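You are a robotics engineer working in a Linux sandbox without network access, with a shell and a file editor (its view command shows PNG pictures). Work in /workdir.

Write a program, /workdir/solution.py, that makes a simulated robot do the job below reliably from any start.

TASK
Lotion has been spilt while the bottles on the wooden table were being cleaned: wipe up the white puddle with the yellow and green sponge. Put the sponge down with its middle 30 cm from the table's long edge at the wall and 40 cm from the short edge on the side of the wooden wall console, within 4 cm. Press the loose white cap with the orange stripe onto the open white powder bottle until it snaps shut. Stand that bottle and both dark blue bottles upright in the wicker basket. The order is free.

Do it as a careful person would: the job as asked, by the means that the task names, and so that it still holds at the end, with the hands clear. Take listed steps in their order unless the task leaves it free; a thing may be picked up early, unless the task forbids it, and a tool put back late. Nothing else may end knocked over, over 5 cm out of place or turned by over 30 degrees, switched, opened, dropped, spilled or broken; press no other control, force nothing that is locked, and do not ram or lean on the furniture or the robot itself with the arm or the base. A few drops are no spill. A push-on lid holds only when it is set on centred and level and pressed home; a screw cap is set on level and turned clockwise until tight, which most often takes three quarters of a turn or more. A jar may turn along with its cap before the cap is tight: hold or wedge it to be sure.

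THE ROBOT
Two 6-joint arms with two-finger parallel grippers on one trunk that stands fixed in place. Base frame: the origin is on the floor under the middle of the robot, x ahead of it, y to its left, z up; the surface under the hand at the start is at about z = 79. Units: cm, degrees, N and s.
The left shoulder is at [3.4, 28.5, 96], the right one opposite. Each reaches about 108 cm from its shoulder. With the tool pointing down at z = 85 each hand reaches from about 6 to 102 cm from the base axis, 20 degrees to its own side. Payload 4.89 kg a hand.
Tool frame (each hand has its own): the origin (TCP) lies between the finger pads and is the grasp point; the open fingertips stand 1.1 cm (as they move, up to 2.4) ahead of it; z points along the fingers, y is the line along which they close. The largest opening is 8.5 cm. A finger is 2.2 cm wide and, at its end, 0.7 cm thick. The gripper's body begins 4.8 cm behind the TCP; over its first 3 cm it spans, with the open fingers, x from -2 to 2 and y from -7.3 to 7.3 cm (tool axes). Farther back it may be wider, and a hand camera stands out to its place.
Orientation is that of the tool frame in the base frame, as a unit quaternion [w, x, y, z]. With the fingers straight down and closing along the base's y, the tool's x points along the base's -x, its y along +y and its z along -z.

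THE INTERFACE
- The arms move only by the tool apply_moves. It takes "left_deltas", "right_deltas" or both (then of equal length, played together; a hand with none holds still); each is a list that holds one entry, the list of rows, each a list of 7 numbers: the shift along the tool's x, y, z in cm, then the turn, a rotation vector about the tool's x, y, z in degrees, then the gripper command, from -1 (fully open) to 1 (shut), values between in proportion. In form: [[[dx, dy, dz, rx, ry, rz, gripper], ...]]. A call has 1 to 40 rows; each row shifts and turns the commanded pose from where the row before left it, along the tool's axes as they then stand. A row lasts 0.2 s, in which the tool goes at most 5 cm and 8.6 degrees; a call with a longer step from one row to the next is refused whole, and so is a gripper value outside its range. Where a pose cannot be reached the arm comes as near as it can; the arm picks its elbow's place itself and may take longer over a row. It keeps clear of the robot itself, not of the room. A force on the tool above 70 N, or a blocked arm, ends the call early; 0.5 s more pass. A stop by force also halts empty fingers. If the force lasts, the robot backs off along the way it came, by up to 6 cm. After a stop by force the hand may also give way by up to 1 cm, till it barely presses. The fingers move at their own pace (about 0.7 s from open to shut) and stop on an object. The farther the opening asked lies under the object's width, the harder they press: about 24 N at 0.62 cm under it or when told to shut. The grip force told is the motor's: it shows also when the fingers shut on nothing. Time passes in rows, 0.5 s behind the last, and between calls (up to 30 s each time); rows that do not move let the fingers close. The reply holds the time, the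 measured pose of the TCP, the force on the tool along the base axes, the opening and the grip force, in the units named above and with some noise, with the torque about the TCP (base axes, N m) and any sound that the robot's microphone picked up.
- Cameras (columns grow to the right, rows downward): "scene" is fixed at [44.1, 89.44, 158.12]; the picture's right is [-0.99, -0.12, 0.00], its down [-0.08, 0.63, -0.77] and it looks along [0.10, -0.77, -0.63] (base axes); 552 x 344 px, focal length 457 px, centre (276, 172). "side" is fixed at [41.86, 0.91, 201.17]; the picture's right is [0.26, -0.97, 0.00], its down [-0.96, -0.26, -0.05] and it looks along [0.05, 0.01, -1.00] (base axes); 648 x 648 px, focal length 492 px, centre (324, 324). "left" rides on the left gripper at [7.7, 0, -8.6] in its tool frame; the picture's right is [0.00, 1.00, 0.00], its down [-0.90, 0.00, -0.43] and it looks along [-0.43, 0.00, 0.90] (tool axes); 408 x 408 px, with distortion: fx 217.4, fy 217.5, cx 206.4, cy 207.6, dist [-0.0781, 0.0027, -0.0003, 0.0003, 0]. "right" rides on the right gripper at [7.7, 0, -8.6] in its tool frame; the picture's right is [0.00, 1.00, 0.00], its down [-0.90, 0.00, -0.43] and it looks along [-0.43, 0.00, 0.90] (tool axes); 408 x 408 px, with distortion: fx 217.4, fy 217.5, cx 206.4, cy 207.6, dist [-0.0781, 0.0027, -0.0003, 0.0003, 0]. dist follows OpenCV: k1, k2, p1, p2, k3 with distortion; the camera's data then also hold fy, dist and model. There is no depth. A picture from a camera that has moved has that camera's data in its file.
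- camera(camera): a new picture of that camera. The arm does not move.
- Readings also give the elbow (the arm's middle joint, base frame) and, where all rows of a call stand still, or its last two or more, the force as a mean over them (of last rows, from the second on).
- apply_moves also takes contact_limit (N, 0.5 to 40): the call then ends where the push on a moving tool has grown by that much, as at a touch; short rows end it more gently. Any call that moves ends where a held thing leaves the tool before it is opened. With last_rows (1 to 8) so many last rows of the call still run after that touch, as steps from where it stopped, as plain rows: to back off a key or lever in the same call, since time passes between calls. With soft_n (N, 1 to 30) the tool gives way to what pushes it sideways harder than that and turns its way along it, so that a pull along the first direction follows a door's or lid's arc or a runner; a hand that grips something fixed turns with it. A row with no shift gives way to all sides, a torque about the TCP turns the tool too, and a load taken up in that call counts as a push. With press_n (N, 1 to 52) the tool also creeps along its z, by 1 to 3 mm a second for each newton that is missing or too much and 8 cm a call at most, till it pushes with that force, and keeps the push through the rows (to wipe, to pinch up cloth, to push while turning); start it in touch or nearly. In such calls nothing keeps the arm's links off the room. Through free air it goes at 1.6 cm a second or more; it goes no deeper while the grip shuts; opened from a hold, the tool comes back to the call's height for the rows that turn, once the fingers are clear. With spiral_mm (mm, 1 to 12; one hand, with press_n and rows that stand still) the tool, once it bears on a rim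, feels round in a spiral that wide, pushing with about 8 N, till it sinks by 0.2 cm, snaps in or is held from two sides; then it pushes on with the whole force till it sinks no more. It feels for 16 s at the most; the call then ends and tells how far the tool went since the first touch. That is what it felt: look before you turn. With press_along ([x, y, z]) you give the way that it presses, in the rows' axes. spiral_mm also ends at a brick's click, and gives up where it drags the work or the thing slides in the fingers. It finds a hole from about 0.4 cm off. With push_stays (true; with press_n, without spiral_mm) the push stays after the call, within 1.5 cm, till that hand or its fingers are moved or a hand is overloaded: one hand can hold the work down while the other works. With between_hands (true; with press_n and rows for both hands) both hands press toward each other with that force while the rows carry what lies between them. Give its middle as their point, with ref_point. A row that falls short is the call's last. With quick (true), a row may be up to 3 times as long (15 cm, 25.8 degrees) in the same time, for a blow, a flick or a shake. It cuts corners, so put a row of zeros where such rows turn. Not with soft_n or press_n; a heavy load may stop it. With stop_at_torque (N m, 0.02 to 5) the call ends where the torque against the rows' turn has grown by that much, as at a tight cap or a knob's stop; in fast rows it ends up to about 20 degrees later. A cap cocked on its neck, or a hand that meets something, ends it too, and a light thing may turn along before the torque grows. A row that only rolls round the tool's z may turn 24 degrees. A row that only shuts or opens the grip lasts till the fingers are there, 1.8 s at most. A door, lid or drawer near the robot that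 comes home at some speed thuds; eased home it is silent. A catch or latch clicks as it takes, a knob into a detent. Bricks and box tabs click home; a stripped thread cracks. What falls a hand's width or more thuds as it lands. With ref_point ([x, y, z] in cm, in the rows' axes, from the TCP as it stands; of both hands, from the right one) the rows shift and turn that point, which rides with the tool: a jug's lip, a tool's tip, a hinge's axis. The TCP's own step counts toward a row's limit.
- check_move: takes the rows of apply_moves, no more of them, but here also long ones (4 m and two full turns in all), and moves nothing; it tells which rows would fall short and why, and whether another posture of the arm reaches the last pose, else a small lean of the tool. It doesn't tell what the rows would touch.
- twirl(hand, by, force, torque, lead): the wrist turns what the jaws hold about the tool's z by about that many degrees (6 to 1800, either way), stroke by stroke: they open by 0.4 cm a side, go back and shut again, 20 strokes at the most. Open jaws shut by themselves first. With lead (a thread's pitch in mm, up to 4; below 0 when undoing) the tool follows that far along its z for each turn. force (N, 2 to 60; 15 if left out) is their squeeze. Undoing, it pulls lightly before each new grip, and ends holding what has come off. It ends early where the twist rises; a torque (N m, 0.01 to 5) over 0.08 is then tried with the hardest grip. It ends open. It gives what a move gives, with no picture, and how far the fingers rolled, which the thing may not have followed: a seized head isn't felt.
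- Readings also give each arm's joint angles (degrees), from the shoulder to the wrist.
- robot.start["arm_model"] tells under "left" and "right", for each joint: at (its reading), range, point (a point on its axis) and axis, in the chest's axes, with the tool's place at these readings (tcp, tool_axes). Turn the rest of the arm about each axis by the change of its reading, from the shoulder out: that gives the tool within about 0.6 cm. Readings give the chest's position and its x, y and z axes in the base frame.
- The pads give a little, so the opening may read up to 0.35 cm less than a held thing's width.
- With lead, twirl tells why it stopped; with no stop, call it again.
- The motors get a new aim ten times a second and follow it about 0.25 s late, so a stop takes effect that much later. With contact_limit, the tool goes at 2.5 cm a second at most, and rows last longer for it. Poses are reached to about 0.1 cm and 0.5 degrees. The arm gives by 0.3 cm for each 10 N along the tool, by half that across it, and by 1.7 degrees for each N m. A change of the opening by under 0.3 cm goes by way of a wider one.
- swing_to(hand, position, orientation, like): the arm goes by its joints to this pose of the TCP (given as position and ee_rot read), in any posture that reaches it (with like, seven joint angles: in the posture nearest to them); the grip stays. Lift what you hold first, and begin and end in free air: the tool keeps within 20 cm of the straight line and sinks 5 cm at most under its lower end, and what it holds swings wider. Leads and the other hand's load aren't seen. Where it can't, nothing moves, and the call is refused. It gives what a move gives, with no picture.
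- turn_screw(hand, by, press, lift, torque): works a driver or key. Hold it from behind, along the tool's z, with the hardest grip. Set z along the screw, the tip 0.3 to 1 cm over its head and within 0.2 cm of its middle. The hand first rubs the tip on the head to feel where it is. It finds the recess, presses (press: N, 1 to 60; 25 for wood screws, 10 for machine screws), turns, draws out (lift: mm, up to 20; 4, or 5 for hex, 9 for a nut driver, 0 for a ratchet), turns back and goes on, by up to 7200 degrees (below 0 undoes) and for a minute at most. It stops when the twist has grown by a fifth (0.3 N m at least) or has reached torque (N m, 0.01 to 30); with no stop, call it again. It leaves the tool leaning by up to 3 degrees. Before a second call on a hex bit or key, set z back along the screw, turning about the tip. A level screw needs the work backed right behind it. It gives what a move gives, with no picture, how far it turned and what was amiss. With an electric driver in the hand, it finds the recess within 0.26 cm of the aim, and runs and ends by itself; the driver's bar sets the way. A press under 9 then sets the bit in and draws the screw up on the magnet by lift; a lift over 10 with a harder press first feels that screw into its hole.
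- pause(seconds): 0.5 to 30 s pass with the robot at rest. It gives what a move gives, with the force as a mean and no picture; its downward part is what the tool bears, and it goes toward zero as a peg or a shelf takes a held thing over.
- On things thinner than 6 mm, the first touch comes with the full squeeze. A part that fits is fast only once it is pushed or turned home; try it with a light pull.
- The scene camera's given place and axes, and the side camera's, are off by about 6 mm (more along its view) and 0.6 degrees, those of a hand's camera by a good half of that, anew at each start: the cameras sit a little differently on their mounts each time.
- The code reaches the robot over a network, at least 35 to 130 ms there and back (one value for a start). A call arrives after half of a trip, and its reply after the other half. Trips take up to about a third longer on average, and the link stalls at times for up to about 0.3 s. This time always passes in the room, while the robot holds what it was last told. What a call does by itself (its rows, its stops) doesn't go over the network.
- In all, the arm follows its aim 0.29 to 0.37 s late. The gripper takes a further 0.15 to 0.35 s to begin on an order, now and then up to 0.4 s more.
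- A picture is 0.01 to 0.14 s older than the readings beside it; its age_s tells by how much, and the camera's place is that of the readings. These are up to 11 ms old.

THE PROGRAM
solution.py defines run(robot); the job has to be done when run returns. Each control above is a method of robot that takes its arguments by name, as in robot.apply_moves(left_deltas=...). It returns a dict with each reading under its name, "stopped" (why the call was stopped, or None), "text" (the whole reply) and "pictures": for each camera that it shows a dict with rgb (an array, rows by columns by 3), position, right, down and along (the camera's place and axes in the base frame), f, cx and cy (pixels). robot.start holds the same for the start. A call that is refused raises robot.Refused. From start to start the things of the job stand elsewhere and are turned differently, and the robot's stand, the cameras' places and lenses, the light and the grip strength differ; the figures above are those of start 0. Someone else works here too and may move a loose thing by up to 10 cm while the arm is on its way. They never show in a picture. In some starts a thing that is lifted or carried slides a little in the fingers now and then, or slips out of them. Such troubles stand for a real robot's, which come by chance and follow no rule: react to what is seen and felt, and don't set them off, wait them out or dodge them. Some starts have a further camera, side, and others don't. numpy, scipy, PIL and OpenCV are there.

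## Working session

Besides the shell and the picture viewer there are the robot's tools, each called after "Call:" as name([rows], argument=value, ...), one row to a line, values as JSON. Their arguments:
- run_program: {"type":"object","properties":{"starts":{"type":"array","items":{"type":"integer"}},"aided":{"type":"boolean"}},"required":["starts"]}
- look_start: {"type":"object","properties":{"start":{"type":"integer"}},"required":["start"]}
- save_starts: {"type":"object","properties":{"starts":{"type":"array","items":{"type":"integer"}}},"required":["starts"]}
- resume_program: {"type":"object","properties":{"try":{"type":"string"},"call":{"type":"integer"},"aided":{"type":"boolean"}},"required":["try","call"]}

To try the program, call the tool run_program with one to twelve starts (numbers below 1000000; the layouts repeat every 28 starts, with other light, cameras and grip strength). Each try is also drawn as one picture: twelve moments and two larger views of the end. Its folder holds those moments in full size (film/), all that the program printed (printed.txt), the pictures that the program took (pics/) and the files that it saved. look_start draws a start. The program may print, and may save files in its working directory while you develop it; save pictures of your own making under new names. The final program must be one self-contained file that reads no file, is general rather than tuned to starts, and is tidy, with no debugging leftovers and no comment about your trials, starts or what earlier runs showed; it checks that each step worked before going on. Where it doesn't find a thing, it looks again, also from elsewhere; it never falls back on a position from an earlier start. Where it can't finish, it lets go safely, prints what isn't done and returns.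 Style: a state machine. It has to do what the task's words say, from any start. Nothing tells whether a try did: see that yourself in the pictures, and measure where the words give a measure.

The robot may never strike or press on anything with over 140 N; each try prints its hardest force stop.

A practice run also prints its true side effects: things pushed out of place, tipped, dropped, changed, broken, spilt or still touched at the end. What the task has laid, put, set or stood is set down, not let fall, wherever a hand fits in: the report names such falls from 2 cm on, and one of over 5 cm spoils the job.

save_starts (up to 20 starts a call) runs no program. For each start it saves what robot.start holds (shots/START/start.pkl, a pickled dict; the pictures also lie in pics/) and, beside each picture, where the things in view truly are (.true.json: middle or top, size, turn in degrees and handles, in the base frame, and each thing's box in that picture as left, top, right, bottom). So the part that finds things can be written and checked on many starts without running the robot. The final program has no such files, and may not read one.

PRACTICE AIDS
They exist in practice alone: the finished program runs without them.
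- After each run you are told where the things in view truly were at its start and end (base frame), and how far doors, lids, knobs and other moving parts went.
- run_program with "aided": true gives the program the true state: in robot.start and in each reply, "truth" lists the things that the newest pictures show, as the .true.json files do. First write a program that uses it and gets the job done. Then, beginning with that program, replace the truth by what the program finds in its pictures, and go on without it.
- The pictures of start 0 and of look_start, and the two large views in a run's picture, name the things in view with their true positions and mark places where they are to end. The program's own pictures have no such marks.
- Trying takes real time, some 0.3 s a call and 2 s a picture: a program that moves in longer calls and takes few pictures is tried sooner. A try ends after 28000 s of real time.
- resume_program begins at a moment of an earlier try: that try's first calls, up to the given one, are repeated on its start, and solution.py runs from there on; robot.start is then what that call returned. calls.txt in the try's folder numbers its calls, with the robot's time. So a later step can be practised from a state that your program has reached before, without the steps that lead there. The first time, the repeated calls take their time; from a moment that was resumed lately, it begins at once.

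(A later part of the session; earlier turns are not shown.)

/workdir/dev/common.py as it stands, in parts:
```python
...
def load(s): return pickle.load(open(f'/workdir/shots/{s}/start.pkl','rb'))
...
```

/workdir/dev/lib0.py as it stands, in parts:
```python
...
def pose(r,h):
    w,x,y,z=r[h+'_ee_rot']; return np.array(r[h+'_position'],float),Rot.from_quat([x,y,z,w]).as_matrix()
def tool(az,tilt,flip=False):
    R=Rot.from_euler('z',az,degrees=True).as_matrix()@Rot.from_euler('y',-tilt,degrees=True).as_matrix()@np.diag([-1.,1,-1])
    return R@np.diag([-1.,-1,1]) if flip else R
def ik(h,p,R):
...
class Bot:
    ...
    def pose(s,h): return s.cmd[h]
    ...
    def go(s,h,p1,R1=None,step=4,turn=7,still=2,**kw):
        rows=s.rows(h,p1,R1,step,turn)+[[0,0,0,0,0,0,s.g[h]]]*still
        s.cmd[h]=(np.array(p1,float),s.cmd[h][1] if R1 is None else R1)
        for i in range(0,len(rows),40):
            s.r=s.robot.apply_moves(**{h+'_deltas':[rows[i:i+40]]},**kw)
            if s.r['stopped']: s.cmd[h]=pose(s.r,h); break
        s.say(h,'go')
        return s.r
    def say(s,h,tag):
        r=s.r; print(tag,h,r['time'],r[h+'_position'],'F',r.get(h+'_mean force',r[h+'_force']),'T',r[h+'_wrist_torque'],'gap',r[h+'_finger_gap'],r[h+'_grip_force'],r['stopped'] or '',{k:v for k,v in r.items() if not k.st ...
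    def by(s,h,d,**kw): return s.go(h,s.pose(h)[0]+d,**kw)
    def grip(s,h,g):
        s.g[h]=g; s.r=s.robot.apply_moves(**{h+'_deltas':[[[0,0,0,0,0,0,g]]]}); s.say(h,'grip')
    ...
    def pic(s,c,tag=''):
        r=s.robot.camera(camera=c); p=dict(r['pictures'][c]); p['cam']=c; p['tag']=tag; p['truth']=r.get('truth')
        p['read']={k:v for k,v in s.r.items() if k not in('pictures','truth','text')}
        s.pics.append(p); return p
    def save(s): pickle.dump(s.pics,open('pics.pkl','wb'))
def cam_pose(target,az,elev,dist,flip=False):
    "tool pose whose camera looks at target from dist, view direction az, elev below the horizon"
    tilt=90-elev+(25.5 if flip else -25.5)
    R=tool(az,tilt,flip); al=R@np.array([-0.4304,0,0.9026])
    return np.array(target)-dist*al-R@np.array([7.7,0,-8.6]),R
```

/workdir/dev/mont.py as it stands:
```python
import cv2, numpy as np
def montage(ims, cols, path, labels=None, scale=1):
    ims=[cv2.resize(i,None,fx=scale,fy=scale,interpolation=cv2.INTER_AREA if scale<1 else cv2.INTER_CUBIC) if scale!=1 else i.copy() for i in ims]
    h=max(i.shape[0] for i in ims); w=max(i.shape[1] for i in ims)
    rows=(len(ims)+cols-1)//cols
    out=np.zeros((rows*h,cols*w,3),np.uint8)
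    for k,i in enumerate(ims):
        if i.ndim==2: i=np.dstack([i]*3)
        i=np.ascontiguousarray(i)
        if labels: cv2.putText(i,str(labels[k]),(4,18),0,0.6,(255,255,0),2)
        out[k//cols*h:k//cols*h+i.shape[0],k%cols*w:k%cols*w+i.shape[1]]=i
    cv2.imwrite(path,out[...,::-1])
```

Call:
resume_program(try="005_start36", call=43, aided=true)

```text
start 36: the program ran to its end; ended at 97 s after 14 calls; force stops 0; side effects: white bottle/cap is still touched; sponge was laid on the spill, not wiped over it; picture: runs/006_start36/film.png
truly, at the start (base frame, cm): sponge middle [39.9, -15.8, 80.6]; wooden table top [60.0, 15.0, 79.0], turned -90.0 degrees; powder bottle middle [78.5, 26.8, 86.3], turned -101.0 degrees; wicker basket middle [41.1, 32.0, 84.5], turned -156.0 degrees; lotion bottle middle [78.1, -3.1, 88.4], turned -7.0 degrees; lotion bottle middle [89.1, -23.5, 88.4], turned -32.0 degrees; nail brush middle [70.0, 47.0, 80.7], turned -20.0 degrees; bottle cap middle [67.0, 12.0, 81.0], turned -90.0 degrees; flip lid middle [91.0, 30.2, 96.9], turned to -0.0 degrees (shut 0.0, open 150.0)
truly, at the end (base frame, cm): sponge middle [39.9, -15.8, 80.6]; wooden table top [60.0, 15.0, 79.0], turned -90.0 degrees; powder bottle middle [78.5, 26.6, 86.4], turned -101.0 degrees; wicker basket middle [41.1, 32.0, 84.5], turned -156.0 degrees; lotion bottle middle [78.1, -3.1, 88.4], turned -7.0 degrees; lotion bottle middle [89.1, -23.5, 88.4], turned -32.0 degrees; bottle cap middle [78.6, 26.6, 94.0], turned -101.0 degrees; flip lid middle [91.0, 30.2, 96.9], turned to -0.0 degrees (shut 0.0, open 150.0); lotion bottle middle [91.0, 30.2, 87.7], turned -90.0 degrees; bottle cap middle [78.1, -3.1, 97.5],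 turned -7.0 degrees; nail brush middle [70.0, 47.0, 80.7], turned -20.0 degrees; lid middle [91.0, 50.0, 83.8], turned -60.0 degrees; face cream jar middle [91.0, 50.0, 81.5], turned -60.0 degrees
truly, parts that move: flip lid turns from 0 (shut) to 150 (open) degrees: -0 at the start, -0 to -0 on the way, -0 at the end; wipes lid turns from 0 (shut) to 172 (open) degrees: 163.2 at the start, 163.2 to 163.2 on the way, 163.2 at the end
 much as was asked; the commanded pose now lies on the row's line, as far along as the tool got 
    touch [('powder bottle', [78.6, 26.8, 86.4], -101.0, 0), ('bottle cap', [78.7, 26.7, 94.2], -101.0, 0)]
press left 80.0 [78.7, 26.76, 95.45] F [-2.85, 0.71, 15.83] T [0.05, 0.19, 0.02] gap 4.09 23.2  {'heard': 'snap'}
time: 80.0
left_position: [78.7, 26.76, 95.45]
left_ee_rot: [0.0, 0.771, 0.637, 0.0]
left_force: [-3.5, 0.5, 19.3]
left_mean force: [-2.85, 0.71, 15.83]
left_wrist_torque: [0.05, 0.19, 0.02]
left_finger_gap: 4.09
left_grip_force: 23.2
left_joint angles: [1.4, 36.6, 0.0, 68.9, 105.5, 90.0, -99.5]
lef
    press [('powder bottle', [78.6, 26.7, 86.4], -101.0, 0), ('bottle cap', [78.7, 26.7, 94.0], -101.0, 0)]
go left 81.8 [78.69, 26.77, 95.45] F [-2.28, 0.31, 13.53] T [0.04, 0.07, -0.05] gap 4.09 22.8  
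    lift [('powder bottle', [78.6, 26.7, 86.4], -101.0, 0), ('bottle cap', [78.7, 26.7, 94.0], -101.0, 0)]
go left 83.3 [78.71, 26.76, 95.45] F [-1.29, -0.07, 7.53] T [0.02, 0.0, 0.01] gap 4.09 22.4  
    lift [('powder bottle', [78.6, 26.7, 86.4], -101.0, 0), ('bottle cap', [78.7, 26.7, 94.0], -101.0, 0)]
go left 84.9 [78.71, 26.76, 95.46] F [-0.31, 0.12, 2.74] T [0.01, 0.0, 0.01] gap 4.09 22.8  
    lift [('powder bottle', [78.6, 26.7, 86.4], -101.0, 0), ('bottle cap', [78.7, 26.7, 94.0], -101.0, 0)]
go left 86.5 [78.7, 26.75, 95.59] F [0.22, 0.0, -1.87] T [-0.01, 0.03, -0.01] gap 4.09 23.0  
    lift [('powder bottle', [78.6, 26.7, 86.5], -101.0, 1), ('bottle cap', [78.7, 26.7, 94.2], -101.0, 1)]
go left 88.0 [78.69, 26.74, 95.86] F [-0.26, 0.4, -1.8] T [0.0, 0.01, -0.04] gap 4.09 22.8  
    lift [('powder bottle', [78.6, 26.7, 86.8], -101.0, 1), ('bottle cap', [78.7, 26.7, 94.4], -101.0, 1)]
go left 90.2 [78.61, 26.71, 99.94] F [0.05, -0.05, -1.62] T [0.02, -0.02, 0.02] gap 4.09 22.4  
    lift [('powder bottle', [78.5, 26.7, 90.8], -101.0, 1), ('bottle cap', [78.6, 26.7, 98.5], -101.0, 1)]
go left 91.8 [78.64, 26.79, 105.87] F [-0.14, 0.23, -1.49] T [-0.02, 0.01, -0.01] gap 4.09 22.8  
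    lift [('powder bottle', [78.6, 26.8, 96.8], -101.0, 1), ('bottle cap', [78.6, 26.8, 104.4], -101.0, 1)]
go left 97.1 [78.6, 26.63, 95.45] F [0.0, -0.9, -1.7] T [0.01, 0.0, 0.02] gap 4.09 22.8 stopped in row 12 (left hand): the force on the tool changed by as much as was asked; the commanded pose now lies on the row's line, as far along as the tool got 
    down [('powder bottle', [78.5, 26.6, 86.4], -101.0, 1), ('bottle cap', [78.6, 26.6, 94.0], -101.0, 1)]
```

```bash
cd /workdir; cat > dev/e3.py <<'E'
def tr(b,tag):
    t=b.r.get('truth') or []
    print('   ',tag,[(x['name'],x['centre'],x.get('yaw'),x.get('tilt')) for x in t if x.get('size',[0])[0] in(7.7,) or x['name']=='sponge'])
def run(robot):
    b=Bot(robot); L,Rr='left','right'
    try:
        B=np.array([78.1,-3.1,0])
        b.go(L,[45,35,122],tool(0,0)); b.pic(L,'basket')
        b.go(Rr,B+[-8,0,112],tool(-7,45)); b.pic(Rr,'blue')
        b.go(Rr,B+[-4,0,101]); b.pic(Rr,'blue')
        b.go(Rr,B+[-0.3,0,97.6]); b.grip(Rr,1); b.pic(Rr,'held'); tr(b,'held')
        b.by(Rr,[0,0,14],step=2); tr(b,'lifted')
        H=np.array([62,-10,116.])
        b.go(Rr,H,step=2); tr(b,'moved')
        p,R=cam_pose(H+[0,0,-8],-90,0,25); b.go(L,p+[0,12,5],R); b.go(L,p,R); b.pic(L,'blue side')
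        b.go(Rr,H,tool(0,45)); b.pic(L,'blue side')
        b.go(Rr,H,tool(90,45)); b.pic(L,'blue side'); tr(b,'turned')
        b.go(L,p+[0,12,5],R); b.go(L,[45,65,125],tool(0,0))
        b.go(Rr,[41.1,32,113],tool(70,45),step=2); b.pic(Rr,'over basket')
        b.go(Rr,[41.1,32,101],step=2)
        b.by(Rr,[0,0,-5],step=0.3,contact_limit=5); tr(b,'down'); b.pic(Rr,'down')
        b.grip(Rr,-1); p,R=b.pose(Rr); b.go(Rr,p-8*R[:,2]); b.pic(Rr,'placed'); tr(b,'placed')
        b.by(Rr,[0,0,10])
        S=np.array([39.9,-15.8,0]); U=np.array([53,-13,0])
        b.go(Rr,S+[0,0,112],tool(0,0)); b.go(Rr,S+[0,0,100],tool(0,0)); b.pic(Rr,'sponge')
        b.go(Rr,U+[0,0,92],tool(0,0)); b.pic(Rr,'puddle')
        b.go(Rr,S+[0,0,92],tool(87,0)); b.pic(Rr,'sponge')
        b.go(Rr,S+[0,0,82]); b.pic(Rr,'sponge'); b.grip(Rr,1); b.pic(Rr,'sponge held'); tr(b,'sponge')
        b.by(Rr,[0,0,5],step=2); tr(b,'sponge')
    finally: b.save()
E
cat dev/lib0.py dev/e3.py > solution.py;  python3 - <<'E'
import sys; sys.path.insert(0,'dev')
from lib0 import *
H=np.array([62,-10,116.])
for h,(p,R) in [('left',cam_pose(H+[0,0,-8],-90,0,25)),('right',(H,tool(90,45))),('right',(np.array([41.1,32,99]),tool(70,45))),('right',(np.array([39.9,-15.8,82]),tool(87,0)))]:
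    print(p.round(1),ik(h,p,R))
E
```

```text
[ 62.    3.9 111.3] [  2.87219104  15.25350001  99.4373776  120.68803199  25.65048506
 -83.35280598]
[ 62. -10. 116.] [  1.51009931  10.15549909  87.14096199  98.80603616  45.01989564
 -87.8648913 ]
[41.1 32.  99. ] [ 51.28759677  34.00387974  90.11899826 167.56784796  76.88815797
 -13.46935043]
[ 39.9 -15.8  82. ] [ 19.47346896  10.19714183 133.56784082 143.76498265  90.
 -67.52653104]
```

Call:
run_program(starts=[36], aided=true)

```text
start 36: the program ran to its end; ended at 70 s after 41 calls; force stops 0; side effects: sponge tipped; sponge is still touched; sponge was laid on the spill, not wiped over it; picture: runs/007_start36/film.png
truly, at the start (base frame, cm): sponge middle [39.9, -15.8, 80.6]; wooden table top [60.0, 15.0, 79.0], turned -90.0 degrees; powder bottle middle [78.5, 26.8, 86.3], turned -101.0 degrees; wicker basket middle [41.1, 32.0, 84.5], turned -156.0 degrees; lotion bottle middle [78.1, -3.1, 88.4], turned -7.0 degrees; lotion bottle middle [89.1, -23.5, 88.4], turned -32.0 degrees; nail brush middle [70.0, 47.0, 80.7], turned -20.0 degrees; bottle cap middle [67.0, 12.0, 81.0], turned -90.0 degrees; flip lid middle [91.0, 30.2, 96.9], turned to -0.0 degrees (shut 0.0, open 150.0)
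truly, at the end (base frame, cm): sponge middle [39.2, -15.9, 83.7]; wooden table top [60.0, 15.0, 79.0], turned -90.0 degrees; powder bottle middle [78.5, 26.8, 86.3], turned -101.0 degrees; wicker basket middle [41.1, 32.0, 84.5], turned -156.0 degrees; lotion bottle middle [41.1, 32.4, 89.2], turned 70.0 degrees; lotion bottle middle [89.1, -23.5, 88.4], turned -32.0 degrees; wet wipe middle [45.1, -39.5, 82.6], its own corners [[39.1, -36.8, 81.6], [51.2, -38.3, 81.6], [51.6, -34.7, 82.7], [40.4, -35.7, 83.1]], 47% lying open; wet wipes pack middle [44.7, -40.8, 81.2], turned -7.0 degrees; wipes lid middle [43.9, -47.1, 84.5], turned to 163.2 degrees (shut 0.0, open 172.0); bottle cap middle [67.0, 12.0, 81.0], turned -90.0 degrees; bottle cap middle [41.1, 32.4, 98.3], turned 70.0 degrees
truly, parts that move: flip lid turns from 0 (shut) to 150 (open) degrees: -0 at the start, -0 to -0 on the way, -0 at the end; wipes lid turns from 0 (shut) to 172 (open) degrees: 163.2 at the start, 163.2 to 163.2 on the way, 163.2 at the end
gap 3.92 22.9  
go right 28.9 [61.98, -9.99, 115.93] F [-0.49, 0.03, -3.25] T [-0.03, -0.02, -0.01] gap 3.92 23.6  
    turned [('sponge', [39.9, -15.8, 80.6], None, None), ('lotion bottle', [61.9, -9.6, 106.9], 90.0, 0), ('lotion bottle', [89.1, -23.5, 88.4], -32.0, 0)]
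go left 31.0 [62.11, 16.03, 116.41] F [-0.57, 0.66, 0.03] T [-0.03, 0.0, 0.0] gap 8.53 0.1  
go left 35.4 [45.21, 65.21, 125.04] F [-0.39, 0.53, 0.23] T [-0.01, -0.06, -0.02] gap 8.53 0.0  
go right 41.4 [41.06, 32.03, 112.79] F [0.32, 0.47, -3.5] T [-0.02, 0.02, 0.0] gap 3.92 22.7  
go right 43.9 [41.12, 31.97, 100.91] F [0.19, -0.1, -3.65] T [-0.02, -0.04, -0.01] gap 3.92 23.1  
go right 46.9 [41.06, 32.07, 98.28] F [0.4, -0.4, -2.5] T [0.01, -0.03, -0.03] gap 3.92 23.0 stopped in row 12 (right hand): the force on the tool changed by as much as was asked; the commanded pose now lies on the row's line, as far along as the tool got 
    down [('sponge', [39.9, -15.8, 80.6], None, None), ('lotion bottle', [41.2, 32.4, 89.2], 70.0, 0), ('lotion bottle', [89.1, -23.5, 88.4], -32.0, 0)]
grip right 48.6 [41.06, 32.09, 98.24] F [0.2, 0.18, -0.67] T [0.03, 0.01, -0.01] gap 8.46 0.0  
go right 50.4 [39.11, 26.55, 103.96] F [-0.27, -0.78, 0.19] T [-0.06, 0.01, -0.03] gap 8.46 0.2  
    placed [('sponge', [39.9, -15.8, 80.6], None, None), ('lotion bottle', [41.1, 32.4, 89.2], 70.0, 0), ('lotion bottle', [89.1, -23.5, 88.4], -32.0, 0)]
go right 52.3 [38.87, 26.74, 114.0] F [-0.12, -0.02, 0.55] T [-0.01, 0.0, -0.01] gap 8.46 0.1  
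go right 55.8 [39.82, -15.75, 112.13] F [-0.21, -0.81, -0.07] T [-0.02, 0.05, 0.02] gap 8.46 0.0  
go right 57.6 [39.89, -15.88, 100.05] F [0.67, -0.08, -0.87] T [0.0, -0.01, 0.0] gap 8.46 0.0  
go right 59.7 [53.14, -13.23, 92.09] F [1.11, 0.37, -0.04] T [-0.01, 0.03, 0.02] gap 8.46 0.1  
go right 63.6 [39.84, -15.88, 92.22] F [-0.15, -0.18, 0.16] T [-0.02, -0.02, -0.03] gap 8.46 0.0  
go right 65.5 [39.92, -15.84, 82.16] F [0.32, 0.07, -0.3] T [-0.03, 0.01, -0.01] gap 8.46 0.1  
grip right 68.5 [39.93, -15.91, 82.41] F [0.16, 0.05, 4.47] T [-0.01, 0.04, 0.04] gap 3.31 12.1  
    sponge [('sponge', [39.9, -15.8, 80.6], None, None), ('lotion bottle', [41.1, 32.4, 89.2], 70.0, 0), ('lotion bottle', [89.1, -23.5, 88.4], -32.0, 0)]
go right 70.4 [39.69, -15.89, 87.15] F [0.02, 0.0, -0.1] T [-0.05, 0.03, 0.02] gap 0.83 15.8  
    sponge [('sponge', [39.4, -15.8, 83.7], None, None), ('lotion bottle', [41.1, 32.4, 89.2], 70.0, 0), ('lotion bottle', [89.1, -23.5, 88.4], -32.0, 0)]
```

```bash
cd /workdir; cut -c1-170 runs/007_start36/printed.txt | head -16; python3 -c "
import sys,pickle; sys.path.insert(0,'dev')
from mont import *
P=pickle.load(open('runs/007_start36/pics.pkl','rb'))
print(len(P))
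montage([p['rgb'] for p in P],4,'dev/m1.png',[str(i)+p['tag'] for i,p in enumerate(P)],1.1)
"
```

```text
go left 1.8 [45.11, 34.89, 122.07] F [-0.6, 0.38, 0.15] T [0.02, 0.0, 0.0] gap 8.53 0.1  
go right 4.8 [70.08, -2.95, 112.04] F [1.02, 0.06, 0.38] T [-0.04, 0.02, 0.01] gap 8.5 0.0  
go right 6.8 [74.15, -3.08, 100.88] F [0.37, 0.22, 0.1] T [0.03, 0.0, -0.02] gap 8.5 0.1  
go right 8.5 [77.74, -3.16, 97.49] F [0.87, 0.28, -0.1] T [-0.01, 0.04, 0.02] gap 8.5 0.0  
grip right 11.3 [77.74, -3.15, 97.47] F [0.02, 0.15, 0.08] T [-0.08, -0.02, -0.01] gap 3.92 22.9  
    held [('sponge', [39.9, -15.8, 80.6], None, None), ('lotion bottle', [78.1, -3.2, 88.4], -7.0, 0), ('lotion bottle', [89.1, -23.5, 88.4], -32.0, 0)]
go right 14.0 [77.81, -3.32, 111.61] F [0.24, 0.18, -3.2] T [0.02, 0.0, -0.01] gap 3.92 22.9  
    lifted [('sponge', [39.9, -15.8, 80.6], None, None), ('lotion bottle', [78.1, -3.3, 102.6], -7.0, 0), ('lotion bottle', [89.1, -23.5, 88.4], -32.0, 0)]
go right 17.0 [62.09, -9.88, 115.95] F [-0.44, -0.13, -3.4] T [-0.03, 0.01, 0.0] gap 3.92 22.5  
    moved [('sponge', [39.9, -15.8, 80.6], None, None), ('lotion bottle', [62.4, -9.9, 106.9], -7.0, 0), ('lotion bottle', [89.1, -23.5, 88.4], -32.0, 0)]
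go left 21.3 [62.02, 15.89, 116.33] F [0.14, -0.72, 0.17] T [0.04, 0.01, 0.01] gap 8.53 0.2  
go left 23.3 [62.13, 3.97, 111.21] F [0.34, -0.5, 0.32] T [-0.02, 0.02, -0.02] gap 8.53 0.1  
go right 25.0 [62.07, -9.93, 115.96] F [-0.08, 0.58, -3.62] T [0.01, 0.0, -0.02] gap 3.92 22.9  
go right 28.9 [61.98, -9.99, 115.93] F [-0.49, 0.03, -3.25] T [-0.03, -0.02, -0.01] gap 3.92 23.6  
    turned [('sponge', [39.9, -15.8, 80.6], None, None), ('lotion bottle', [61.9, -9.6, 106.9], 90.0, 0), ('lotion bottle', [89.1, -23.5, 88.4], -32.0, 0)]
go left 31.0 [62.11, 16.03, 116.41] F [-0.57, 0.66, 0.03] T [-0.03, 0.0, 0.0] gap 8.53 0.1  
15
```

View /workdir/dev/m1.png

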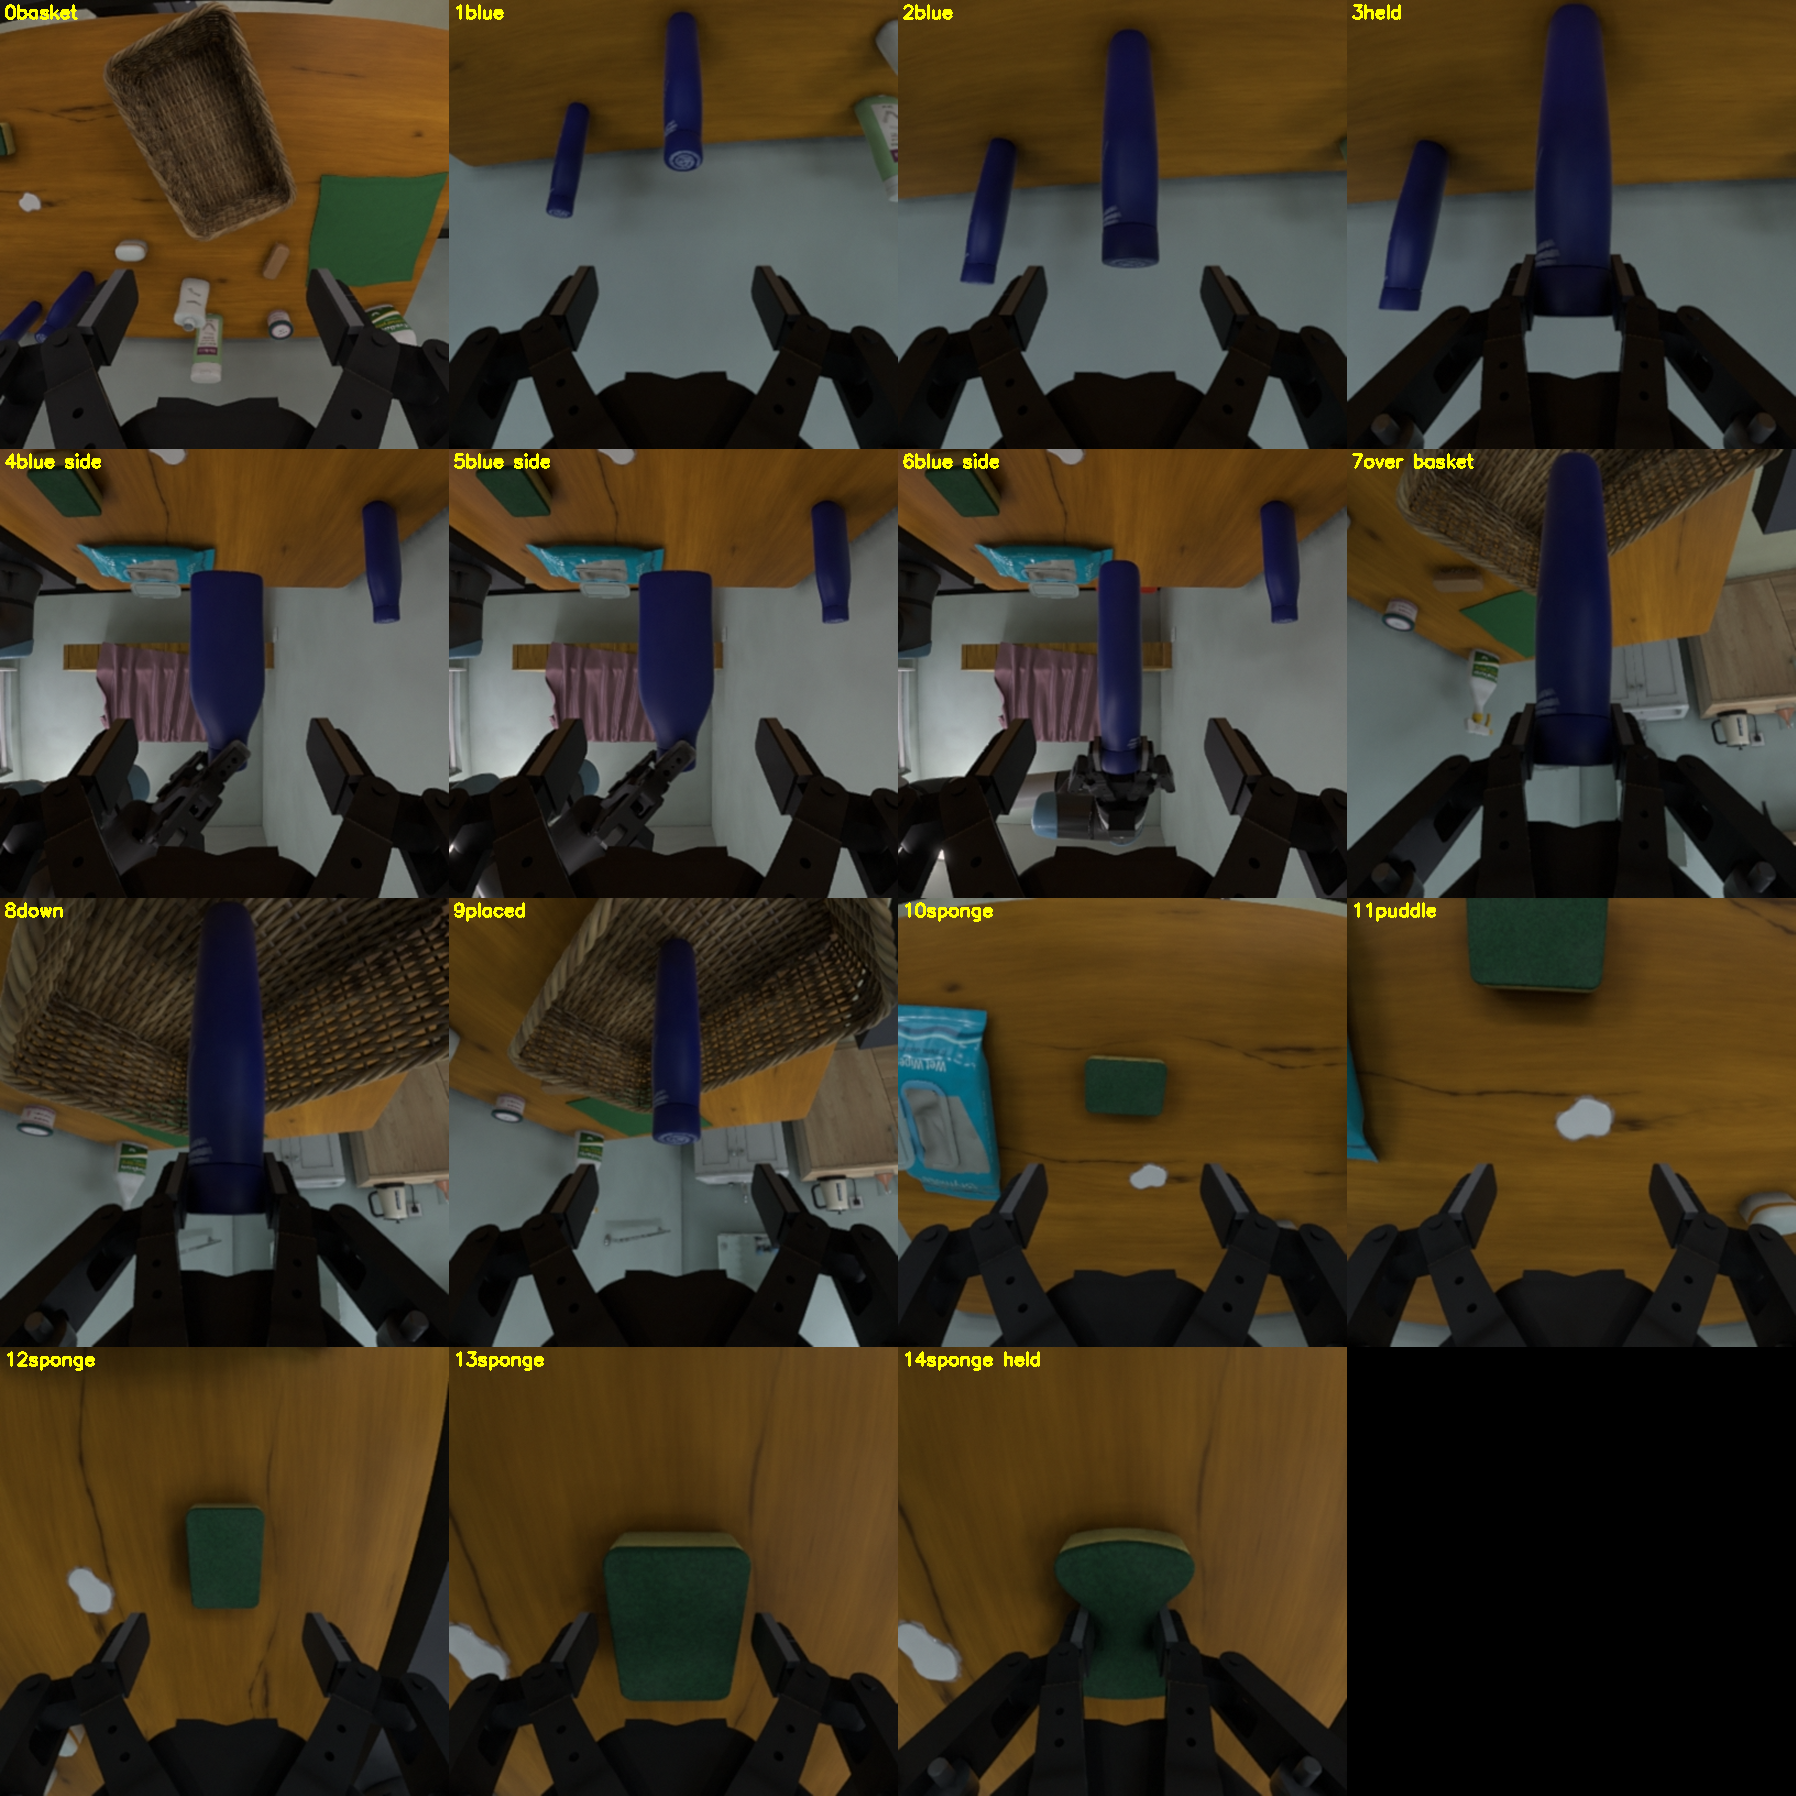

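```bash
cd /workdir; tail -7 runs/007_start36/calls.txt; cat > dev/e4.py <<'E'
def tr(b,tag):
    t=b.r.get('truth') or []
    print('   ',tag,[(x['centre'],x.get('top_z')) for x in t if x['name']=='sponge'])
def run(robot):
    b=Bot(robot); L,Rr='left','right'
    try:
        S=np.array([39.9,-15.8,0]); U=np.array([51.5,-12.3,0])
        p,R=cam_pose(U+[0,0,80],-130,45,30); b.go(L,p+[0,0,20],R); b.go(L,p,R)
        b.go(Rr,S+[0,0,81.8]); b.grip(Rr,-0.2);b.grip(Rr,-0.05); b.pic(Rr,'held'); tr(b,'held')
        b.by(Rr,[0,0,4],step=1); tr(b,'lift')
        A=U+[0,-8,0]
        b.go(Rr,A+[0,0,85.8],tool(90,0)); tr(b,'over'); b.pic(L,'over'); b.pic(Rr,'over')
        b.go(Rr,A+[0,0,82.1],step=1); tr(b,'down')
        for k in range(4): b.by(Rr,[0,0,-0.2],still=4); tr(b,'down')
        b.pic(L,'down')
        for k in range(4):
            b.by(Rr,[0,4,0],step=1); tr(b,'wipe'); b.pic(L,'wipe')
        b.pic(Rr,'wipe')
        b.by(Rr,[0,-16,0],step=1); tr(b,'wipe'); b.pic(L,'back')
        b.by(Rr,[0,16,0],step=1); b.by(Rr,[0,-16,0],step=1); tr(b,'wipe'); b.pic(L,'back')
        b.by(Rr,[0,0,5],step=1); tr(b,'lift'); b.pic(L,'lift')
        b.go(Rr,[62,-25,86.5],step=2); b.go(Rr,[62,-25,82],step=1); b.grip(Rr,-1); b.by(Rr,[0,0,12]); tr(b,'put'); b.pic(Rr,'put')
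    finally: b.save()
E
cat dev/lib0.py dev/e4.py > solution.py
```

```text
35 63.6 s apply_moves
36 63.7 s camera
37 65.5 s apply_moves
38 65.6 s camera
39 68.5 s apply_moves
40 68.6 s camera
41 70.4 s apply_moves
```

Call:
resume_program(try="007_start36", call=36, aided=true)

```text
start 36: the program ran to its end; ended at 123 s after 37 calls; force stops 0; side effects: none; picture: runs/008_start36/film.png
truly, at the start (base frame, cm): sponge middle [39.9, -15.8, 80.6]; wooden table top [60.0, 15.0, 79.0], turned -90.0 degrees; powder bottle middle [78.5, 26.8, 86.3], turned -101.0 degrees; wicker basket middle [41.1, 32.0, 84.5], turned -156.0 degrees; lotion bottle middle [78.1, -3.1, 88.4], turned -7.0 degrees; lotion bottle middle [89.1, -23.5, 88.4], turned -32.0 degrees; nail brush middle [70.0, 47.0, 80.7], turned -20.0 degrees; bottle cap middle [67.0, 12.0, 81.0], turned -90.0 degrees; flip lid middle [91.0, 30.2, 96.9], turned to -0.0 degrees (shut 0.0, open 150.0)
truly, at the end (base frame, cm): sponge middle [61.8, -24.9, 80.6]; wooden table top [60.0, 15.0, 79.0], turned -90.0 degrees; powder bottle middle [78.5, 26.8, 86.3], turned -101.0 degrees; wicker basket middle [41.1, 32.0, 84.5], turned -156.0 degrees; lotion bottle middle [41.1, 32.4, 89.2], turned 70.0 degrees; lotion bottle middle [89.1, -23.5, 88.4], turned -32.0 degrees; bottle cap middle [67.0, 12.0, 81.0], turned -90.0 degrees; wet wipe middle [45.1, -39.5, 82.6], its own corners [[39.1, -36.8, 81.6], [51.2, -38.3, 81.6], [51.6, -34.7, 82.7], [40.4, -35.7, 83.1]], 47% lying open; wet wipes pack middle [44.7, -40.8, 81.2], turned -7.0 degrees; bottle cap middle [89.1, -23.5, 97.5], turned -32.0 degrees; wipes lid middle [43.9, -47.1, 84.5], turned to 163.2 degrees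 (shut 0.0, open 172.0); bottle cap middle [41.1, 32.4, 98.3], turned 70.0 degrees
truly, parts that move: flip lid turns from 0 (shut) to 150 (open) degrees: -0 at the start, -0 to -0 on the way, -0 at the end; wipes lid turns from 0 (shut) to 172 (open) degrees: 163.2 at the start, 163.2 to 163.2 on the way, 163.2 at the end
 the tool; the commanded pose is now the measured one 
    held [([39.6, -15.8, 80.6], 82.2)]
go right 78.7 [39.54, -15.81, 85.72] F [-0.01, -0.03, 0.04] T [-0.04, 0.01, 0.04] gap 4.65 6.2  
    lift [([39.6, -15.7, 84.1], 85.8)]
go right 80.7 [51.16, -20.55, 85.67] F [0.75, -0.28, 0.06] T [0.02, -0.02, 0.02] gap 4.65 5.7  
    over [([51.2, -20.4, 84.0], 85.7)]
go right 82.9 [51.25, -20.31, 82.1] F [-0.01, -0.44, 1.67] T [-0.02, -0.01, -0.01] gap 4.72 6.2  
    down [([51.3, -20.2, 80.6], 82.2)]
go right 84.7 [51.26, -20.32, 81.99] F [-0.12, -0.26, 3.01] T [0.0, -0.01, 0.02] gap 4.72 6.7  
    down [([51.3, -20.2, 80.6], 82.2)]
go right 86.5 [51.28, -20.37, 81.82] F [-0.49, 0.27, 4.77] T [-0.01, 0.0, -0.01] gap 4.65 7.8  
    down [([51.3, -20.2, 80.6], 82.2)]
go right 88.2 [51.32, -20.33, 81.7] F [-1.01, -0.12, 6.95] T [-0.01, 0.02, -0.01] gap 4.63 8.1  
    down [([51.3, -20.2, 80.6], 82.2)]
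go right 90.0 [51.36, -20.33, 81.59] F [-1.8, -0.21, 9.69] T [0.0, 0.05, 0.01] gap 4.73 9.2  
    down [([51.3, -20.2, 80.6], 82.2)]
go right 92.1 [51.27, -16.5, 81.53] F [-0.08, -4.64, 7.71] T [-0.09, 0.0, 0.02] gap 4.62 8.1  
    wipe [([51.3, -16.6, 80.6], 82.4)]
go right 94.2 [51.23, -12.6, 81.49] F [-0.03, -4.36, 7.49] T [-0.06, -0.01, 0.0] gap 4.62 7.5  
    wipe [([51.2, -12.7, 80.6], 82.4)]
go right 96.3 [51.27, -8.39, 81.48] F [-0.08, -4.67, 7.48] T [-0.03, -0.04, 0.05] gap 4.62 7.7  
    wipe [([51.3, -8.5, 80.6], 82.4)]
go right 98.4 [51.29, -4.38, 81.52] F [0.11, -4.42, 7.04] T [-0.11, -0.04, 0.0] gap 4.62 8.0  
    wipe [([51.3, -4.5, 80.6], 82.4)]
go right 103.0 [51.17, -20.26, 81.55] F [0.21, 3.45, 5.75] T [0.04, 0.01, 0.0] gap 4.62 8.2  
    wipe [([51.2, -19.9, 80.6], 82.4)]
go right 107.6 [51.22, -4.52, 81.49] F [0.16, -3.79, 6.02] T [-0.08, -0.02, -0.03] gap 4.62 8.1  
go right 111.9 [51.25, -20.14, 81.47] F [0.01, 3.72, 6.33] T [0.04, 0.02, 0.0] gap 4.62 7.5  
    wipe [([51.3, -19.8, 80.6], 82.4)]
go right 114.2 [51.17, -20.38, 86.18] F [-0.17, 0.02, 0.01] T [0.01, 0.01, 0.0] gap 4.71 6.1  
    lift [([51.2, -20.2, 84.6], 86.3)]
go right 116.9 [61.64, -25.04, 86.22] F [0.51, -0.43, 0.07] T [0.0, 0.02, -0.02] gap 4.71 6.3  
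go right 119.8 [61.76, -25.04, 81.94] F [-0.11, 0.23, 1.94] T [-0.01, 0.01, -0.01] gap 4.62 6.8  
grip right 121.3 [61.79, -25.04, 81.84] F [-0.36, 0.07, 0.43] T [0.02, -0.03, 0.0] gap 8.51 0.1  
go right 123.1 [61.57, -24.95, 93.75] F [-0.36, 0.03, 0.61] T [0.01, 0.0, 0.0] gap 8.51 0.1  
    put [([61.8, -24.9, 80.6], 82.2)]
```

```bash
cd /workdir; cut -c1-220 runs/008_start36/printed.txt | head -6; python3 -c "
import sys,pickle; sys.path.insert(0,'dev')
from mont import *
P=pickle.load(open('runs/008_start36/pics.pkl','rb'))
print(len(P))
montage([p['rgb'][80:330,80:330] for p in P],5,'dev/m1.png',[str(i)+p['tag'] for i,p in enumerate(P)],1.2)
"; ls -la runs/008_start36/film.png
```

```text
go left 68.7 [58.61, -3.61, 115.54] F [0.02, -0.67, 0.2] T [0.01, -0.01, -0.02] gap 8.53 0.2  
go left 70.9 [58.56, -3.84, 95.47] F [0.4, 0.15, -0.65] T [0.0, 0.01, 0.03] gap 8.53 0.1  
go right 72.7 [39.64, -15.89, 81.73] F [0.29, 0.11, -0.51] T [0.0, 0.01, -0.01] gap 8.47 0.2  
grip right 74.9 [39.72, -15.82, 81.84] F [0.26, -0.23, 2.36] T [-0.02, 0.01, -0.04] gap 5.08 6.0  
grip right 76.0 [39.63, -15.87, 81.87] F [0.22, -0.03, 1.41] T [-0.04, -0.02, -0.02] gap 4.86 7.3 stopped in row 1 (right hand): the held thing left the tool; the commanded pose is now the measured one 
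    held [([39.6, -15.8, 80.6], 82.2)]
13
-rw-r--r-- 1 agent agent 1537126 Jan  1  1970 runs/008_start36/film.png
```

View /workdir/dev/m1.png

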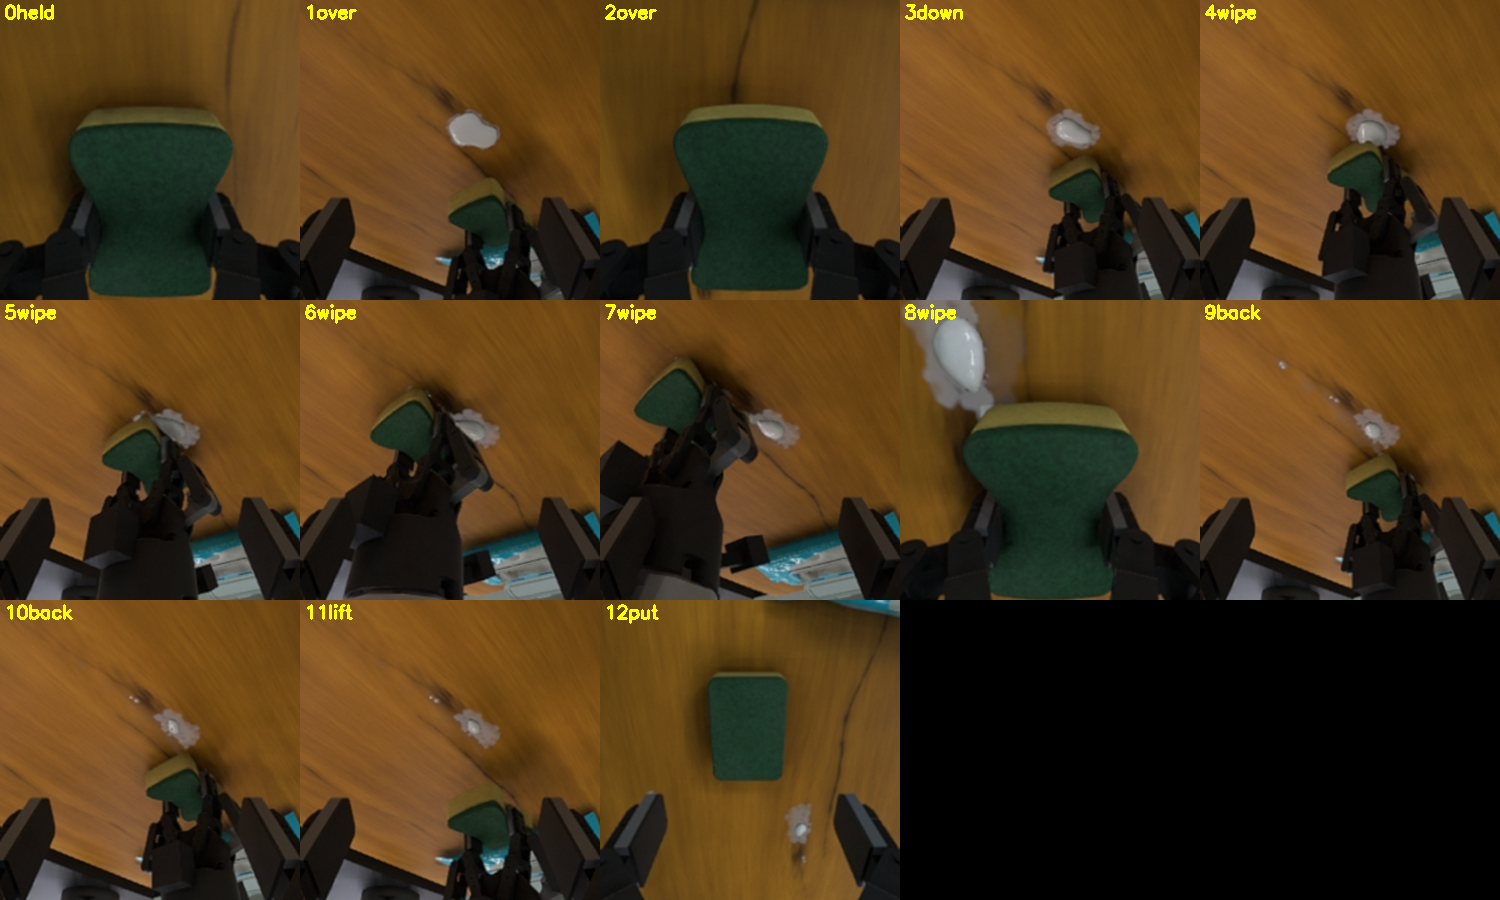

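```bash
cd /workdir; cat > dev/geo.py <<'E'
import numpy as np, cv2, pickle
def proj(p,X):
    d=np.asarray(X,float)-p['position']; z=d@p['along']; x=d@p['right']/z; y=d@p['down']/z
    if 'dist' in p:
        k1,k2,p1,p2,k3=p['dist']; r=x*x+y*y; s=1+r*(k1+r*k2); x,y=x*s+2*p1*x*y+p2*(r+2*x*x),y*s+p1*(r+2*y*y)+2*p2*x*y
    return np.stack([p['f']*x+p['cx'],p.get('fy',p['f'])*y+p['cy']],-1)
def grid(p,o,a,b,ra,rb,ppc=20):
    "picture rectified on a plane, with 1 cm ticks"
    A=np.arange(ra[0],ra[1],1/ppc); B=np.arange(rb[1],rb[0],-1/ppc)
    X=np.array(o)+A[None,:,None]*np.array(a)+B[:,None,None]*np.array(b)
    uv=(proj(p,X)-0.5).astype(np.float32)
    im=cv2.remap(p['rgb'],uv[...,0],uv[...,1],cv2.INTER_CUBIC)
    im=(255*(im/255.)**0.6).astype(np.uint8)
    for i in range(int(np.ceil(ra[0])),int(ra[1])+1):
        for j in range(int(np.ceil(rb[0])),int(rb[1])+1):
            cv2.circle(im,(int((i-ra[0])*ppc),int((rb[1]-j)*ppc)),2 if i%5==0 and j%5==0 else 1,(255,0,0) if i%5==0 or j%5==0 else (255,255,0),-1)
    return im
E
python3 - <<'E'
import sys; sys.path.insert(0,'dev')
from geo import *; from mont import *; from lib0 import *
P=pickle.load(open('runs/005_start36/pics.pkl','rb')); Q=pickle.load(open('runs/007_start36/pics.pkl','rb'))
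ims=[]
for i,ax in ((10,0),(11,1)):
    p,R=pose(P[i]['read'],'left'); ims.append(grid(P[i],p,R[:,ax],[0,0,1],(-12,12),(-5,20)))
b=[t for t in Q[5]['truth'] if t.get('size',[0])[0]==7.7][0]; print(b)
ims.append(grid(Q[5],np.array(b['centre'])-[0,0,9.4],[1,0,0],[0,0,1],(-6,18),(-2,23)))
c,s=np.cos(np.radians(-101)),np.sin(np.radians(-101))
ims.append(grid(P[3],[78.5,26.8,79],[c,s,0],[0,0,1],(-8,8),(-3,18),24))
ims.append(grid(P[2],[78.5,26.8,92],[c,s,0],[-s,c,0],(-5,5),(-5,5),48))
p,R=pose(P[12]['read'],'left'); ims.append(grid(P[12],p+3.45*R[:,2],R[:,0],R[:,1],(-5,5),(-5,5),48))
montage(ims,3,'dev/m1.png')
E
```

```text
{'name': 'lotion bottle', 'centre': [62.4, -9.9, 106.9], 'size': [7.7, 4.4, 18.8], 'yaw': 0.0, 'tilt': 0, 'foot_top_z': [97.5, 116.4]}
```

View /workdir/dev/m1.png

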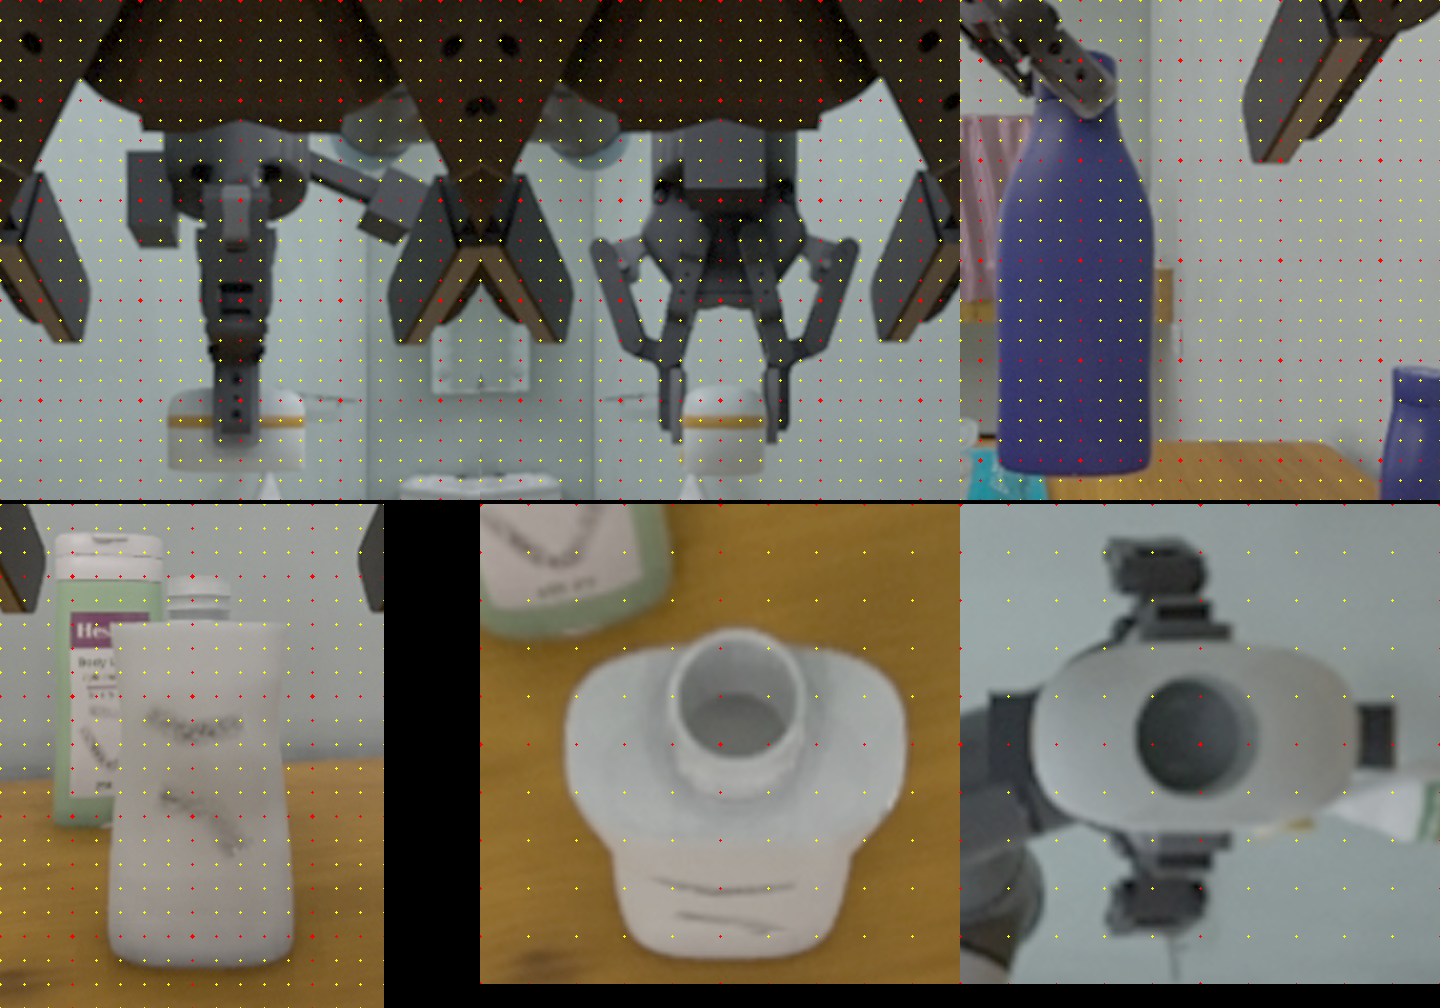

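```bash
cd /workdir; cat > dev/e5.py <<'E'
def both(b,tl,tr):
    rows={}
    for h,(p,R) in (('left',tl),('right',tr)):
        rows[h]=b.rows(h,p,R,4.5,8); b.cmd[h]=(np.array(p,float),R)
    n=max(map(len,rows.values()))+2
    b.r=b.robot.apply_moves(**{h+'_deltas':[r+[[0,0,0,0,0,0,-1]]*(n-len(r))] for h,r in rows.items()})
    if b.r['stopped']: print(b.r['stopped'])
    for h in rows:
        if np.abs(pose(b.r,h)[0]-b.cmd[h][0]).max()>0.7: b.say(h,'SHORT')
def at(cam,az,tilt):
    R=tool(az,tilt); return np.array(cam)-R@np.array([7.7,0,-8.6]),R
def run(robot):
    b=Bot(robot)
    try:
        for (l,r) in [(((40,25,137),0,-12),((40,-30,137),0,-12)),(((64,25,132),0,8),((64,-28,132),0,8)),(((80,48,128),-90,0),((80,-48,128),90,0))]:
            both(b,at(*l),at(*r)); b.pic('left','s'); b.pic('right','s')
        both(b,at((78,22,122),-60,-5),at((45,-62,128),45,10)); b.pic('left','s'); b.pic('right','s')
        both(b,at((45,62,128),-45,10),at((78,-22,122),60,-5)); b.pic('left','s'); b.pic('right','s')
        b.pic('scene','s')
    finally: b.save()
E
cat dev/lib0.py dev/e5.py > solution.py; python3 - <<'E'
import sys; sys.path.insert(0,'.')
from solution import *
for a in [((40,25,137),0,-12),((64,25,132),0,8),((80,48,128),-90,0),((78,22,122),-60,-5),((45,62,128),-45,10)]:
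    p,R=at(*a); print(p.round(),ik('left',p,R))
E
```

```text
[ 46.  25. 127.] [ 4.54288404 -0.43280343 69.12873328 56.73254201 89.05642798  4.4440132 ]
[ 73.  25. 125.] [ 3.22804378 23.83477279 47.93252399 79.7547673  90.44902383  3.19669416]
[ 80.  40. 119.] [ -9.11393044  38.15257766  30.62601028  68.77858794  90.
 -99.11393044]
[ 81.  16. 113.] [ 10.50821845  57.17056985   4.82505572  58.74306876  93.79952492
 -49.38386768]
[ 51.  56. 121.] [-38.41187401  -6.94768594  87.67006987  81.88133209  80.06670631
 -83.31115555]
```

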